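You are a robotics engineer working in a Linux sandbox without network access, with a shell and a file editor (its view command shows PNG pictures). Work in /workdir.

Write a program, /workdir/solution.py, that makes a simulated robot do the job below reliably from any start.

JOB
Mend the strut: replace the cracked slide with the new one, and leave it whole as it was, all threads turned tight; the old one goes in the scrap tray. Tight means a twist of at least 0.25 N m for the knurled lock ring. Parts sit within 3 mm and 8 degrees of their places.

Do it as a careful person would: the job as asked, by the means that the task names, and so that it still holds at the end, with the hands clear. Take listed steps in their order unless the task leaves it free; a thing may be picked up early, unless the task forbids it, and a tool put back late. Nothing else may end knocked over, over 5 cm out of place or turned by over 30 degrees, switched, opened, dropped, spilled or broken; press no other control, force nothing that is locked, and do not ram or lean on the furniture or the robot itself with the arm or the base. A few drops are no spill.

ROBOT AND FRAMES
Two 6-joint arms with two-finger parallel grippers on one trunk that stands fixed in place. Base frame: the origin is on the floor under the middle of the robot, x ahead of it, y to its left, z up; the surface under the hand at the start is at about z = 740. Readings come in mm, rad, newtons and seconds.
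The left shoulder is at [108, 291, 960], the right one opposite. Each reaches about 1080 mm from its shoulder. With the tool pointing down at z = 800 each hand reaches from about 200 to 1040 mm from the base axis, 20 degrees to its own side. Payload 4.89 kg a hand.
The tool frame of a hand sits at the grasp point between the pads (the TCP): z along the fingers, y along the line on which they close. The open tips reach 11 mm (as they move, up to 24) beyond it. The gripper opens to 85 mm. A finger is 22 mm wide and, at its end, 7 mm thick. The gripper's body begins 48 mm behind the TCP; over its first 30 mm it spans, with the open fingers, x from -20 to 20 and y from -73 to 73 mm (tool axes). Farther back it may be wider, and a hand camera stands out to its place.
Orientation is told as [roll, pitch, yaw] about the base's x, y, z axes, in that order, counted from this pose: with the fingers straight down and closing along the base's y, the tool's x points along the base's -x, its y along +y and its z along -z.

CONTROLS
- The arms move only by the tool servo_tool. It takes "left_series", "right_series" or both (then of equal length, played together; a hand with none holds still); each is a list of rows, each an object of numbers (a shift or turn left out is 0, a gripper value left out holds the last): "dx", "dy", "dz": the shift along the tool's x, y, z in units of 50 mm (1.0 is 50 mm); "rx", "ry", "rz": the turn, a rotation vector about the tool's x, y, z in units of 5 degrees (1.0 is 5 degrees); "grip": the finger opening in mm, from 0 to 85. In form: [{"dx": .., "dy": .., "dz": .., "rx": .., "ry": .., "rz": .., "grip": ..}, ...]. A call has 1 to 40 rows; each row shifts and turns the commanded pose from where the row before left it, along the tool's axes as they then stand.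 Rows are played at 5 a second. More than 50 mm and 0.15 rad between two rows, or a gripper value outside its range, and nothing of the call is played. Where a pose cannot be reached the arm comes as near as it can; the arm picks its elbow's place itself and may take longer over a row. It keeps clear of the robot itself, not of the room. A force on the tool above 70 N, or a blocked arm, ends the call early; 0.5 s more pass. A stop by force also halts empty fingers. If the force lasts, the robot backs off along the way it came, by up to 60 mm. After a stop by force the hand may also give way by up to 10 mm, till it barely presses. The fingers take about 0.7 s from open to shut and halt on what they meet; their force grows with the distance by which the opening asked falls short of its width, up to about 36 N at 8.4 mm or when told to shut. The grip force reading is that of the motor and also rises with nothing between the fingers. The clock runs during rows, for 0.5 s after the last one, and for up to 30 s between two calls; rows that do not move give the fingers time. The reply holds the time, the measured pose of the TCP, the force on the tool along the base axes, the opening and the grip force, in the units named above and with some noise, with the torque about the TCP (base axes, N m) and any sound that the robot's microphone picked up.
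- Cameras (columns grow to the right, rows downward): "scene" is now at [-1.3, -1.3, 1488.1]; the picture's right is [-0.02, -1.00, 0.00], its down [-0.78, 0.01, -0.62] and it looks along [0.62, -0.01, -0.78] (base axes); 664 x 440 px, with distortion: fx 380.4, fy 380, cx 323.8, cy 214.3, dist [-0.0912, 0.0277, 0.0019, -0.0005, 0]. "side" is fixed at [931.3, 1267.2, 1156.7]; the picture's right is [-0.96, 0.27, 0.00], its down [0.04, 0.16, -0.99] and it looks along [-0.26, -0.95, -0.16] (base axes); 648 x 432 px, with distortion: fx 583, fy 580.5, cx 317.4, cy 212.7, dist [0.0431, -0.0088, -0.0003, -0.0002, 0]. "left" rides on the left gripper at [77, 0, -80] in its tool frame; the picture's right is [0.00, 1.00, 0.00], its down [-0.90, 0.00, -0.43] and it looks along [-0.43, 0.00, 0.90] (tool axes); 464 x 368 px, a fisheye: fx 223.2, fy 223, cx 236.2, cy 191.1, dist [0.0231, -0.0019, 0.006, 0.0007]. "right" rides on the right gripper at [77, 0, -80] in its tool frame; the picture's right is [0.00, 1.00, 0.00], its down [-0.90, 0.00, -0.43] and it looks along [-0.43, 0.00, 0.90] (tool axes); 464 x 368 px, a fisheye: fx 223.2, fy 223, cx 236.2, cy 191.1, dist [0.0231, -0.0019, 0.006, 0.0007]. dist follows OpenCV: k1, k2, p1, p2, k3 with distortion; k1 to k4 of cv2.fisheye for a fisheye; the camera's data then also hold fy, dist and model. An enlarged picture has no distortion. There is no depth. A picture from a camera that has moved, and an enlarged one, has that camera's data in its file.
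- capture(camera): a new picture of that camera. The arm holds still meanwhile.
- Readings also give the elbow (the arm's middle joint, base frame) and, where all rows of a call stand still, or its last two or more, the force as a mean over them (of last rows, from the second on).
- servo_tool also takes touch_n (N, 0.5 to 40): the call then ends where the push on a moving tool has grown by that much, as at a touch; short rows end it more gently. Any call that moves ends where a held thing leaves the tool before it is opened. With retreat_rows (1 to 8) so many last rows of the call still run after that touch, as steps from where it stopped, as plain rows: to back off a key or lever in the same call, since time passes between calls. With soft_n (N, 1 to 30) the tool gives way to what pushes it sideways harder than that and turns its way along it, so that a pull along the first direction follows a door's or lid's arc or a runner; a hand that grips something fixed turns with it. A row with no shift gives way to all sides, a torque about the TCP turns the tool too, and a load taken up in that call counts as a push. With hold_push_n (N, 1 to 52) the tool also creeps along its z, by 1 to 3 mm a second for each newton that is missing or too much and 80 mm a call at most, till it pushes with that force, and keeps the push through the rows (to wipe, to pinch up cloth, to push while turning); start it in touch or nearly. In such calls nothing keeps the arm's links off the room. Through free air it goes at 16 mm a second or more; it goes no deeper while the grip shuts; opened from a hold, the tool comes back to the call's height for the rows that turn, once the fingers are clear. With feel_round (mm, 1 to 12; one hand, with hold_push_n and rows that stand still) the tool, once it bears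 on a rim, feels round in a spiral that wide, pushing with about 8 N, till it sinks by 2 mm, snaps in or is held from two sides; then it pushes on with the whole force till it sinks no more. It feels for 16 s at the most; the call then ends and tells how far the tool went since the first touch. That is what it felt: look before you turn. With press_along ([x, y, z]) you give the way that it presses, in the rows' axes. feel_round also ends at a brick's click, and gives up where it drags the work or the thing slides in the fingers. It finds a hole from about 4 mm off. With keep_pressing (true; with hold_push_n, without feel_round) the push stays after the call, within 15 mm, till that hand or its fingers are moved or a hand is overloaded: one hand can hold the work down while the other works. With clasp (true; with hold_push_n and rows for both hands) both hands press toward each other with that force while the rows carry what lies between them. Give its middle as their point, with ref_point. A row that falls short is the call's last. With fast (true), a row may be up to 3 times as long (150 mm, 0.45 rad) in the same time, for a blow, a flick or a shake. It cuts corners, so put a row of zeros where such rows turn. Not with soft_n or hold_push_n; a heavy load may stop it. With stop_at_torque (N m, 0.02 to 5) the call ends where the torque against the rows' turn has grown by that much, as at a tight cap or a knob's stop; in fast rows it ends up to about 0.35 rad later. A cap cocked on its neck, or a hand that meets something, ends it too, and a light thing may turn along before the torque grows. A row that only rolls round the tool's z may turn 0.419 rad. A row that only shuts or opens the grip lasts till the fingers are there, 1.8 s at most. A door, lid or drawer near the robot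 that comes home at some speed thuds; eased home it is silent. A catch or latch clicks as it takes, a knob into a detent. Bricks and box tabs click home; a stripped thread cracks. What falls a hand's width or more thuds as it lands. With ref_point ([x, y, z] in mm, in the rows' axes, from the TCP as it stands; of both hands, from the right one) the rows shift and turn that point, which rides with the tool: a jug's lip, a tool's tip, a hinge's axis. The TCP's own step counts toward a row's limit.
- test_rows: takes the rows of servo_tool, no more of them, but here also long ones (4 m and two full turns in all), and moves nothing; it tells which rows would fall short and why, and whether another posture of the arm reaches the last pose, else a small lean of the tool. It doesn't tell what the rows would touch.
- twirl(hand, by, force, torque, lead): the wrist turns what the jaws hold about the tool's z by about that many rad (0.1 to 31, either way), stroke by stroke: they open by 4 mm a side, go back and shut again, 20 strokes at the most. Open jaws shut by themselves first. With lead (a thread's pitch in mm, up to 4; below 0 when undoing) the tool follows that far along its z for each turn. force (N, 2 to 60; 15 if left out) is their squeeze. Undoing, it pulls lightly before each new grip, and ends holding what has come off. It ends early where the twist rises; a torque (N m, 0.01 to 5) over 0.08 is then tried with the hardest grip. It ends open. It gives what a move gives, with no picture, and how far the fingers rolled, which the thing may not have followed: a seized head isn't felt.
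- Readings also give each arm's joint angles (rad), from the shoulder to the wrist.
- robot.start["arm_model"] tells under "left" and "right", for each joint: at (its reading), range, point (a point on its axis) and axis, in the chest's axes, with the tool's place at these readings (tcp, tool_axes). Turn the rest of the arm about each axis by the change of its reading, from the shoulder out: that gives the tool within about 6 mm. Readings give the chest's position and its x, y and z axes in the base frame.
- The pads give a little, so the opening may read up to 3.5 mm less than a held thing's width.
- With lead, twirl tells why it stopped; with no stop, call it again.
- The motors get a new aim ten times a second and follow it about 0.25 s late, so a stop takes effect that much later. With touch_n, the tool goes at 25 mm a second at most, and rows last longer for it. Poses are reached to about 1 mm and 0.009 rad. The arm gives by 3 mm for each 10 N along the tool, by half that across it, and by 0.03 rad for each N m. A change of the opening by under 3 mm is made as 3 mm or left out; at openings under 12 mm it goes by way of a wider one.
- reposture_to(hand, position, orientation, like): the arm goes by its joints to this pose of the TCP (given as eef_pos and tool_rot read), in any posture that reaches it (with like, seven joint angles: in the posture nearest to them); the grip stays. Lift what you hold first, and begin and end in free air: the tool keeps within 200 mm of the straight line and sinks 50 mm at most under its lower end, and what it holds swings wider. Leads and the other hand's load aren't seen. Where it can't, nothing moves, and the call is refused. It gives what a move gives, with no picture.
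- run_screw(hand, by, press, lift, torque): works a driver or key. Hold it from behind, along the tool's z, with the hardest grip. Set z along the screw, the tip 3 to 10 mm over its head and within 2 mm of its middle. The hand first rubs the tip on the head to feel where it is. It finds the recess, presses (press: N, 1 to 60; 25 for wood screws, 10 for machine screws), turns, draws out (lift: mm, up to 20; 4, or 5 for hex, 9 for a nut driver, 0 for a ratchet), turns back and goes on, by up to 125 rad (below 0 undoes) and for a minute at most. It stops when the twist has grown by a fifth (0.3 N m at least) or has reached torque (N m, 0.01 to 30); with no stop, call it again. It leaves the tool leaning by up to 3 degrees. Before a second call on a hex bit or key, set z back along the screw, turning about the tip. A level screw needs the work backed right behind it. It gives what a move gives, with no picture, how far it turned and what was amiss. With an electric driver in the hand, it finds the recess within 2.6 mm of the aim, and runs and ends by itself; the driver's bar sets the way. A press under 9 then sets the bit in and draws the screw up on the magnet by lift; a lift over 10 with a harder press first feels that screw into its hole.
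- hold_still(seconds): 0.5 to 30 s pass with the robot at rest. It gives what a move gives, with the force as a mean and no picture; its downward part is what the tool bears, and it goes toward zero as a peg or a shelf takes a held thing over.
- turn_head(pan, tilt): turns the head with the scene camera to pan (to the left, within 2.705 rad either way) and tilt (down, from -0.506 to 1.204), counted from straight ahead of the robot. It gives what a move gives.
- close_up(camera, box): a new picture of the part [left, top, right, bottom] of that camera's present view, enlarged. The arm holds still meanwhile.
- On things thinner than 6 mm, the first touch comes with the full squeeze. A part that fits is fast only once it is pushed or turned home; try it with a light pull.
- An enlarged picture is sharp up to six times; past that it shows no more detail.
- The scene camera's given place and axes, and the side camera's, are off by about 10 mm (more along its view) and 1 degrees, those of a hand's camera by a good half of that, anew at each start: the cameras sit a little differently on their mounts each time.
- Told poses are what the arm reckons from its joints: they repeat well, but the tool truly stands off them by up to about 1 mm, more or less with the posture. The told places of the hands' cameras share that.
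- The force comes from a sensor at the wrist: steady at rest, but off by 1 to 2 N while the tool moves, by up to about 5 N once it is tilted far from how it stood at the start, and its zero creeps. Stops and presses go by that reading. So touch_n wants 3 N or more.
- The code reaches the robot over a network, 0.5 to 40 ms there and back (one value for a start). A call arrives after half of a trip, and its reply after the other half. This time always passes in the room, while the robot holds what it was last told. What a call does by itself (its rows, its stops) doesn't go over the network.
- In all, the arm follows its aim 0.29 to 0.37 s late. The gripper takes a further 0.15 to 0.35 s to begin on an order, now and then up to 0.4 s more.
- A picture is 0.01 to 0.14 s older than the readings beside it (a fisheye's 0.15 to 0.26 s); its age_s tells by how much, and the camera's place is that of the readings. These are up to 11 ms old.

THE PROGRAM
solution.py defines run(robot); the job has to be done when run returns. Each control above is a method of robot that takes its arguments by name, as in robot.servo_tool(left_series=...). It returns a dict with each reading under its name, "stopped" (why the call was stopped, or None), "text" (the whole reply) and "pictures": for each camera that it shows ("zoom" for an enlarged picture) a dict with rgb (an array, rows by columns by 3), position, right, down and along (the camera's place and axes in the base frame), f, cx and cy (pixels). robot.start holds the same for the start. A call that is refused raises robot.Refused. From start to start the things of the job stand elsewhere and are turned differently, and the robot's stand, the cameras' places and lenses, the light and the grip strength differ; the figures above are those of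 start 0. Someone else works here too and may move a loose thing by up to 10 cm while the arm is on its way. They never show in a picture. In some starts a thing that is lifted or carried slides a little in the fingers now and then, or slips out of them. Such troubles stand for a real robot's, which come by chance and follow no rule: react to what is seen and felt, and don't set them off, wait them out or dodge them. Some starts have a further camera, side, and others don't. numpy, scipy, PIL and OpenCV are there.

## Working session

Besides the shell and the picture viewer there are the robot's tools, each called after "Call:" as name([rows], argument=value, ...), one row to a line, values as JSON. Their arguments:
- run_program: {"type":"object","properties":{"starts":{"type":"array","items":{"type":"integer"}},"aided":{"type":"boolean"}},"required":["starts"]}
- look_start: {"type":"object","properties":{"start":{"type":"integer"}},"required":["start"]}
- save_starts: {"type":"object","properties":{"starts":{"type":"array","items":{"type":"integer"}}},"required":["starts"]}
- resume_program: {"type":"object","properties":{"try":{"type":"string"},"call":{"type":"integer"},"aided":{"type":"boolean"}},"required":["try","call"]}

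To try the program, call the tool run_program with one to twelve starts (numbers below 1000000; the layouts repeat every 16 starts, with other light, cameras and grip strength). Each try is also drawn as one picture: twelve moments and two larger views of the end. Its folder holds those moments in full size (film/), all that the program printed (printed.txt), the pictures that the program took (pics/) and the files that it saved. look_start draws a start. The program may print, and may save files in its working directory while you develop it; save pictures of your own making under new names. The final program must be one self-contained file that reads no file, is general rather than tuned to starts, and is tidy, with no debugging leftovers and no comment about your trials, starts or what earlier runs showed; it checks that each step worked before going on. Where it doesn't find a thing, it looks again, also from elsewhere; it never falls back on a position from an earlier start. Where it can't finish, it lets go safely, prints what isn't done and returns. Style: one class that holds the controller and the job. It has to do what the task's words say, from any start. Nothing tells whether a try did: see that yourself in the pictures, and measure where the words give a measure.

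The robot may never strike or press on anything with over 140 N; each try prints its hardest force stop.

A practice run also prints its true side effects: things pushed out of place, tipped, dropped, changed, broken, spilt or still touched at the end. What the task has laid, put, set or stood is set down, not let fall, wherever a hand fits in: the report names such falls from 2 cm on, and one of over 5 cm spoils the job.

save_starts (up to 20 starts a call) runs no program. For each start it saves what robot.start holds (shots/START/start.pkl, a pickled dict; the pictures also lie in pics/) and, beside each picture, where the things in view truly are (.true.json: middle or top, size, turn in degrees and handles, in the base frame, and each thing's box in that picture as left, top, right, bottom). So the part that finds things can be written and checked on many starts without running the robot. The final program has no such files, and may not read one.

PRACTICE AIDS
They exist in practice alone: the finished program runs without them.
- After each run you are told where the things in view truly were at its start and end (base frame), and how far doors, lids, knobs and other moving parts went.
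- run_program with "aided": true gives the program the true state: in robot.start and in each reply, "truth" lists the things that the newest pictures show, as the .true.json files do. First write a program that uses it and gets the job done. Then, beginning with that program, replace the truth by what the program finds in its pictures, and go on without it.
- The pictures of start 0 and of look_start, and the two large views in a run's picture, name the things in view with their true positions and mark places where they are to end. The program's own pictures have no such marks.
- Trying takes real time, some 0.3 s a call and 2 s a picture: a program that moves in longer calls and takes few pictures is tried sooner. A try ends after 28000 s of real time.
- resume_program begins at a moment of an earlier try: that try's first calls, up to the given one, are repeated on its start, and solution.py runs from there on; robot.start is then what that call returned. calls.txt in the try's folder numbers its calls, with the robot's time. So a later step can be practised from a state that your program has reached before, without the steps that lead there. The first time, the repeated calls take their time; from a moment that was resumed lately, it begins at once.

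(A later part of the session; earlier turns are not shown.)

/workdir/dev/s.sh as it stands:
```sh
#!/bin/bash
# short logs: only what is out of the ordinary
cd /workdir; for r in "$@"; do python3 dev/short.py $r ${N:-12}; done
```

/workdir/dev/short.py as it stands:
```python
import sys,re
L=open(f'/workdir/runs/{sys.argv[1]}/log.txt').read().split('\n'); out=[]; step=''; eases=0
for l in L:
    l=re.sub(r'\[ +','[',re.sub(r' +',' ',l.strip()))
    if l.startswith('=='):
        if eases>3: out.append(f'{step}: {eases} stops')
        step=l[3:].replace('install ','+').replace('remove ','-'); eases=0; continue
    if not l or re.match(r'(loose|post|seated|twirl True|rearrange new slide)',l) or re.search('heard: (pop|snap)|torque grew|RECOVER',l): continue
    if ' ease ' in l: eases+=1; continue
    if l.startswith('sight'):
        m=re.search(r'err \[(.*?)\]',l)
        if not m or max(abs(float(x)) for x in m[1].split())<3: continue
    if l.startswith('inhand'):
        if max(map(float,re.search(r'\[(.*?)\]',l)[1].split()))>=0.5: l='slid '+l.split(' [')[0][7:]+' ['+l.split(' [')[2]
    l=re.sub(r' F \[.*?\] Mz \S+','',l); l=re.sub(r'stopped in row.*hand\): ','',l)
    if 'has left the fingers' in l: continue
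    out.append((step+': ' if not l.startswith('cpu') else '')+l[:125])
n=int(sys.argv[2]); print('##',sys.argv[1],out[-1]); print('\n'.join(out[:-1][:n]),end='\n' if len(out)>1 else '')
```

```bash
cd /workdir && N=14 dev/s.sh $(cd runs; ls -d 057_*) | cut -c1-200; grep -n "install new slide" runs/057_start93/log.txt | head -1; sed -n '/install new slide/,$p' runs/057_start93/log.txt | cut -c1-170 | head -50
```

```text
## 057_start86 cpu 45 t 839.7 rss 460
: HUNT new slide [273.7 170.9 0.6] [-3.3 0. 0. ] err [-0.2 2.1 1.3] -0 tilt 0
320s scrap old slide: slid old slide [0.5 -0. -0.1 -0. -4.3 0.4]
729s +cap: NOT THERE cap
729s +cap: HUNT cap [-154.9 169.1 -0.3] [2.1 0.1 0. ] err [0.3 0.6 0.4] 0 tilt 0
## 057_start87 cpu 47 t 836.0 rss 461
: HUNT new slide [428. 25.1 -0.9] [-48.2 0.5 -0. ] err [-1. -0.6 -1. ] -0 tilt 0
435s +tube: slid tube [-0.7 0.5 3. 3.8 -0.6 1.2]
726s +cap: NOT THERE cap
726s +cap: HUNT cap [-105.2 201. 0.7] [3.3 0. 0.1] err [-1.1 0.9 0.2] 1 tilt 0
## 057_start88 cpu 37 t 859.7 rss 359
: HUNT new slide [334.1 47.9 0.2] [-158.9 0. -0.2] err [0.5 0.5 -0.4] 0 tilt 0
427s +tube: rearrange tube
427s +tube: STROKE tube
427s +tube: slid tube [-0.7 -0.4 4.7 0.9 0.2 -0.3]
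## 057_start89 cpu 37 t 830.2 rss 398
: HUNT new slide [402.1 107.2 0.4] [166.3 0. 0.3] err [0.1 -0.1 0. ] 0 tilt 0
316s scrap old slide: slid old slide [0.4 0. 0.3 -0. -4.5 0. ]
580s +ring: 595.9 play LOST : p [18.8 126.4 167.2] [-0. -0.1 0.3] w 3.5 the held thing left the tool; the comman
580s +ring: HUNT ring [39.9 149.5 0.7] [0. 0.6 1.1] err [0.6 0.4 0.2] -158 tilt 0
## 057_start90 cpu 40 t 833.6 rss 383
: HUNT new slide [250.9 136.5 -0.6] [26.7 0.2 0.9] err [0.4 1.7 -0.9] -0 tilt 0
## 057_start91 cpu 40 t 838.4 rss 383
: HUNT new slide [64.2 -67.2 -0.1] [-63.6 0.6 -0.6] err [-0.7 -1. -0.6] -1 tilt 0
100s -ring: 4 stops
622s +ring: slid ring [-0.4 0. 3.7 -0. 0.4 0. ]
## 057_start92 cpu 35 t 828.2 rss 385
: HUNT new slide [283.7 96.9 0.6] [-176. 0.3 0.1] err [-0.8 -1.1 0.4] 0 tilt 0
289s -tube: slid tube [0.6 -0. 0.4 -11.8 -1.6 -3.3]
418s +tube: slid tube [-1.3 -0.7 4.4 -11.1 -1.3 -3. ]
418s +tube: HOOK MISS
418s +tube: slid tube [-0.6 0.8 -0.2 9.6 1.2 2.4]
## 057_start93 cpu 63 t 593.8 rss 434
: HUNT new slide [322.7 52.3 -0.1] [-70.3 0.5 -0.2] err [-0.2 0.7 -0.5] -0 tilt 0
89s -ring: 4 stops
371s +new slide: NOT THERE new slide
371s +new slide: HUNT new slide [323.6 -6.7 0.8] [-68.8 0.4 -0.2] err [-1. -0. 0.5] -1 tilt 0
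371s +new slide: STROKE new slide
371s +new slide: NOT THERE new slide
371s +new slide: HUNT new slide [348.4 10.8 17.5] [-94. 10. 89.8] err [-1.2 -0.2 -0.1] -0 tilt 90
371s +new slide: new slide: the new slide lies where the fingers can't take it
483s +new slide: new slide: the new slide lies where the fingers can't take it
499s +new slide: new slide: the new slide lies where the fingers can't take it
515s +new slide: new slide: the new slide lies where the fingers can't take it
531s +new slide: new slide: the new slide lies where the fingers can't take it
547s +new slide: new slide: the new slide lies where the fingers can't take it
563s +new slide: new slide: the new slide lies where the fingers can't take it
## 057_start94 cpu 34 t 794.5 rss 386
: HUNT new slide [437.5 -7. 1. ] [161.2 -0.6 0.2] err [-1.3 0.9 1.1] 0 tilt 0
## 057_start95 cpu 41 t 861.9 rss 386
: HUNT new slide [474.2 12. -1.3] [52. 0.1 0.4] err [1.6 0.4 -1. ] 0 tilt 0
97s -ring: 4 stops
444s +tube: sight tube [30.2 100.5 13.9] [-1.3 -1.4 -45.9] err [0.8 -0.3 3.3] -1 tilt 45
444s +tube: rearrange tube
444s +tube: STROKE tube
46:== 371s install new slide
== 371s install new slide
    rearrange new slide
    loose new slide 0.36 [322.9  52.   -0.5] [-70.    0.7   0.1] err [-2.  58.4 -0.9] -2 tilt 0
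    NOT THERE new slide
    loose new slide 0.64 [323.6  -6.7   0.9] [-68.6   0.4  -0.2] err [-1.  -0.   0.6] -1 tilt 0
    loose new slide 0.42 [323.5  -6.9   1. ] [-87.9  -0.1  -0.5] err [-5.5 -1.1  0.8] -20 tilt 0
    loose new slide 0.16 [337.5  -1.3  15.9] [-61.5   9.8  91.6] err [ 1.  -0.7 -2.1] 6 tilt 0
    loose new slide 0.17 [325.6 -39.2  17. ] [110.4   9.5  88.5] err [ 5.2 -1.7 -0.1] 178 tilt 0
    loose new slide 0.15 [317.7 -57.2  17.7] [ 12.3  13.6 -92.7] err [ -2.4 -20.3  -1.5] 80 tilt 0
    loose new slide 0.17 [353.6 -28.8  17.9] [109.8   9.4 -91.1] err [ 5.3 -1.7  0.1] 178 tilt 0
    loose new slide 0.64 [323.6  -6.7   0.8] [-68.8   0.4  -0.2] err [-1.  -0.   0.5] -1 tilt 0
    loose new slide 0.43 [323.5  -7.    1.1] [-77.7   0.   -0.5] err [-3.1 -0.8  0.8] -10 tilt 0
    HUNT new slide [323.6  -6.7   0.8] [-68.8   0.4  -0.2] err [-1.  -0.   0.5] -1 tilt 0
    rearrange new slide
419.5   ease f3 short 12.7: p [310.9  -6.8  56.5] [ -0.2 -23.9  -0. ] F [ 0.4 -0.1  0.3] Mz 0.0 w 0.0 
    STROKE new slide
    loose new slide 0.07 [314.9  40.6   1. ] [-85.    0.3  -0.1] err [-17.6  28.4   0.6] 9 tilt 90
    NOT THERE new slide
    loose new slide 0.21 [335.   11.5   0.6] [-88.5  -0.1   0.4] err [ 1.6 -0.7  0.4] 5 tilt 90
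    loose new slide 0.25 [334.5  11.4  30.8] [ -99.1    0.5 -179.4] err [-1.2 -0.6  0.5] -5 tilt 90
    loose new slide 0.64 [348.3  10.8  17.6] [-93.9  10.1  89.9] err [-1.2 -0.2 -0.1] 0 tilt 90
    loose new slide 0.64 [348.4  10.8  17.5] [-94.   10.   89.8] err [-1.2 -0.2 -0.1] -0 tilt 90
    loose new slide 0.56 [318.4  12.7  17.7] [-93.7   9.5 -90.4] err [-1.2 -0.2  0.1] 0 tilt 90
    loose new slide 0.56 [318.4  12.8  17.7] [-93.8   9.4 -90.4] err [-1.2 -0.2  0.1] 0 tilt 90
    loose new slide 0.15 [336.   10.6  29.1] [ -94.8    5.5 -179.9] err [ 1.4 -0.1 -2.4] -1 tilt 90
    loose new slide 0.32 [336.2  11.1  30.1] [-98.1   0.5 176.9] err [-0.1 -0.7 -0.3] -4 tilt 90
    HUNT new slide [348.4  10.8  17.5] [-94.   10.   89.8] err [-1.2 -0.2 -0.1] -0 tilt 90
    rearrange new slide
    loose new slide 0.67 [348.5  10.9  17.5] [-94.   10.   89.7] err [-1.1 -0.1 -0. ] -0 tilt 90
    sight new slide [348.5  10.9  17.5] [-94.   10.   89.7] err [-1.1 -0.1 -0. ] -0 tilt 90
new slide: the new slide lies where the fingers can't take it
478.3   RECOVER held None: p [280.2 -35.8 130.9] [-89.2   3.9  23.8] F [ 1.1 -0.5  0. ] Mz 0.05 w 50.3 
== 483s install new slide
    rearrange new slide
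    loose new slide 0.69 [348.6  10.7  17.2] [-94.    9.9  89.6] err [-1.  -0.2 -0.3] -0 tilt 90
    sight new slide [348.6  10.7  17.2] [-94.    9.9  89.6] err [-1.  -0.2 -0.3] -0 tilt 90
new slide: the new slide lies where the fingers can't take it
494.4   RECOVER held None: p [280.2 -36.1 130.2] [-89.1   4.   23.6] F [ 1.  -0.7  0.1] Mz 0.05 w 64.4 
== 499s install new slide
    rearrange new slide
    loose new slide 0.67 [348.6  10.8  17.3] [-94.   10.   89.6] err [-1.  -0.1 -0.2] -0 tilt 90
    sight new slide [348.6  10.8  17.3] [-94.   10.   89.6] err [-1.  -0.1 -0.2] -0 tilt 90
new slide: the new slide lies where the fingers can't take it
510.5   RECOVER held None: p [280.3 -36.2 130.2] [-88.9   4.   23.7] F [ 1.  -1.   0.4] Mz 0.07 w 78.4 
== 515s install new slide
    rearrange new slide
    loose new slide 0.69 [348.5  10.9  16.9] [-93.9  10.   89.7] err [-1.  -0.1 -0.7] 0 tilt 90
    sight new slide [348.5  10.9  16.9] [-93.9  10.   89.7] err [-1.  -0.1 -0.7] 0 tilt 90
new slide: the new slide lies where the fingers can't take it
526.7   RECOVER held None: p [280.7 -36.4 130.4] [-89.1   4.2  23.6] F [ 1.2 -0.8  0.4] Mz 0.06 w 85.1 
```

View /workdir/runs/057_start93/film.png

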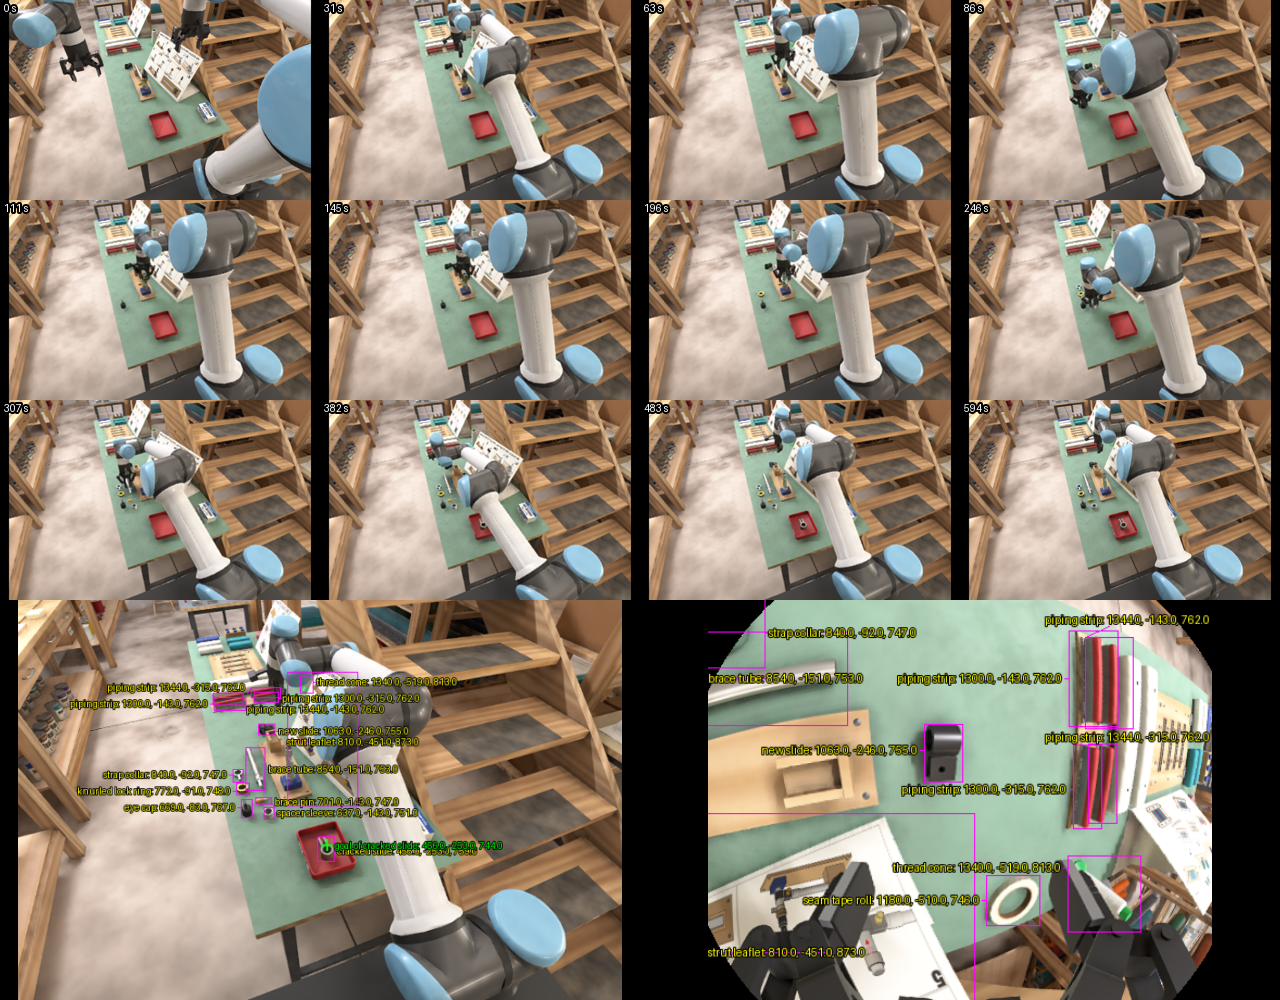

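```bash
cd /workdir && grep -l "loose_grasps\|drag" dev/t*.py; for f in $(grep -l "loose_grasps\|drag" dev/t*.py | tail -2); do echo "--- $f"; cat $f; done; grep -h "HUNT" runs/0[3-5]*/log.txt | wc -l
```

```text
dev/t25.py
dev/t26.py
--- dev/t25.py
# which means get at a displaced slide
import sys; sys.argv.append('x')
exec(open('/workdir/dev/t11.py').read())
from multiprocessing import Pool
RUNS=['039_start1','037_start3','039_start4','039_start5','039_start8','039_start13','039_start7']
FORK=pinches((36,0,20),19.2,(0,180))
def job(run):
    m=Sim(run,'install new slide'); n='new slide'; P0=m.poses[n]; rng=np.random.default_rng(1); res=[]
    for k in range(30):
        while True:
            a=rng.uniform(0,6.28); P=frame(rng.uniform(40,100)*np.array([np.cos(a),np.sin(a),0]))@P0@frame(yaw=rng.uniform(-5,5))
            q=apply(inv(m.strut)@P,(13,0,0))
            if min(gap(dots(SHAPES[n],frame(2*UP)@P),*t) for t in m.things(n))>8 and q[0]<505 and q[1]<195: break
        m.poses[n]=P
        def tipsok(top,leans):
            outward=np.degrees(np.arctan2(*(top-m.shoulder())[1::-1])); by=frame(yaw=outward)[:3,0]*-25
            return any(all(m.clear(frame(s)@frame(top,outward+yaw,-lean)@DOWN@frame((0,0,-finger_reach(0))),0,1.5,[n]) for s in (0*UP,30*UP,by)) for lean in leans for yaw in range(-60,61,10))
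        if m.grasp_for(n,P,m.seat(n)): r='fit'
        elif any(m.loose_grasps(n,P)): r='loose'
        else:
            r=''
            if any(m.approachable(n,P@g.pose,g.width) for g in m.ranked(FORK,P)): r+='F'
            top=apply(P,(0,0,30)); back=(m.shoulder()-top)*[1,1,0]; back/=norm(back)
            if tipsok(top,range(24,60,8)): r+='D'
            elif tipsok(top,range(24,70,3)): r+='d'
            if tipsok(top+14*back,range(24,70,4)): r+='r'
            if tipsok(apply(P,(38,0,30)),range(24,70,4)): r+='f'
        res.append(r or '-')
    return run,dict(Counter(res))
if __name__=='__main__':
    for r in Pool(2).imap(job,RUNS): print(r)
--- dev/t26.py
import sys; sys.argv.append('x')
exec(open('/workdir/dev/t11.py').read().replace("dev/off.py","/workdir/dev/off.py"))
from multiprocessing import Pool
RUNS=['039_start1','037_start3','039_start4','039_start8','039_start13']
def why(m,tool,w):
    arm=m.posture(tool)
    if arm is None: return 'R'
    if (arm[1][:,2]-arm[1][:,3]).min()<BENCH+10: return 'bench'
    r=[]
    for n,P in m.poses.items():
        if n!='new slide':
            g=ball_gap(arm[1],SHAPES[n],P)
            if g<7.5 if n=='leaflet' else g<1.5:
                k=min(range(len(arm[1])),key=lambda i:ball_gap(arm[1][i:i+1],SHAPES[n],P)); r.append((n,k,round(g)))
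    return r
def job(run):
    m=Sim(run,'install new slide'); n='new slide'; P0=m.poses[n]; rng=np.random.default_rng(1); res=[]
    for k in range(30):
        while True:
            a=rng.uniform(0,6.28); P=frame(rng.uniform(40,100)*np.array([np.cos(a),np.sin(a),0]))@P0@frame(yaw=rng.uniform(-5,5))
            q=apply(inv(m.strut)@P,(13,0,0))
            if min(gap(dots(SHAPES[n],frame(2*UP)@P),*t) for t in m.things(n))>8 and q[0]<505 and q[1]<195: break
        m.poses[n]=P
        if m.grasp_for(n,P,m.seat(n)) or any(m.loose_grasps(n,P)): continue
        top=apply(P,(0,0,30)); outward=np.degrees(np.arctan2(*(top-m.shoulder())[1::-1])); B=[]
        for lean in range(24,70,3):
            for yaw in range(-60,61,5):
                w=why(m,frame(top,outward+yaw,-lean)@DOWN@frame((0,0,-finger_reach(0))),0)
                if isinstance(w,list): B.append((min([x[2] for x in w],default=99),lean,yaw,w))
        res.append(f'{q[:2].round()} {round(norm((top-m.shoulder())[:2]))} {max(B) if B else None}')
    return run+'\n  '+'\n  '.join(res)
if __name__=='__main__':
    for r in Pool(2).imap(job,RUNS): print(r)
161
```

```bash
cd /workdir && ls && cat mk.sh && wc -l src/*
```

```text
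__pycache__
dev
mk.sh
mont.py
pics
runs
shots
show.sh
solution.py
src
start0
view
#!/bin/bash
# ./mk.sh [dev files]: builds solution.py from src/ plus dev files
cat src/*.py "$@" > solution.py
  123 src/a_geometry.py
  248 src/b_vision.py
  279 src/c_models.py
  239 src/d_motion.py
  109 src/e_survey.py
  501 src/f_parts.py
  372 src/g_job.py
   11 src/h_run.py
 1882 total
```

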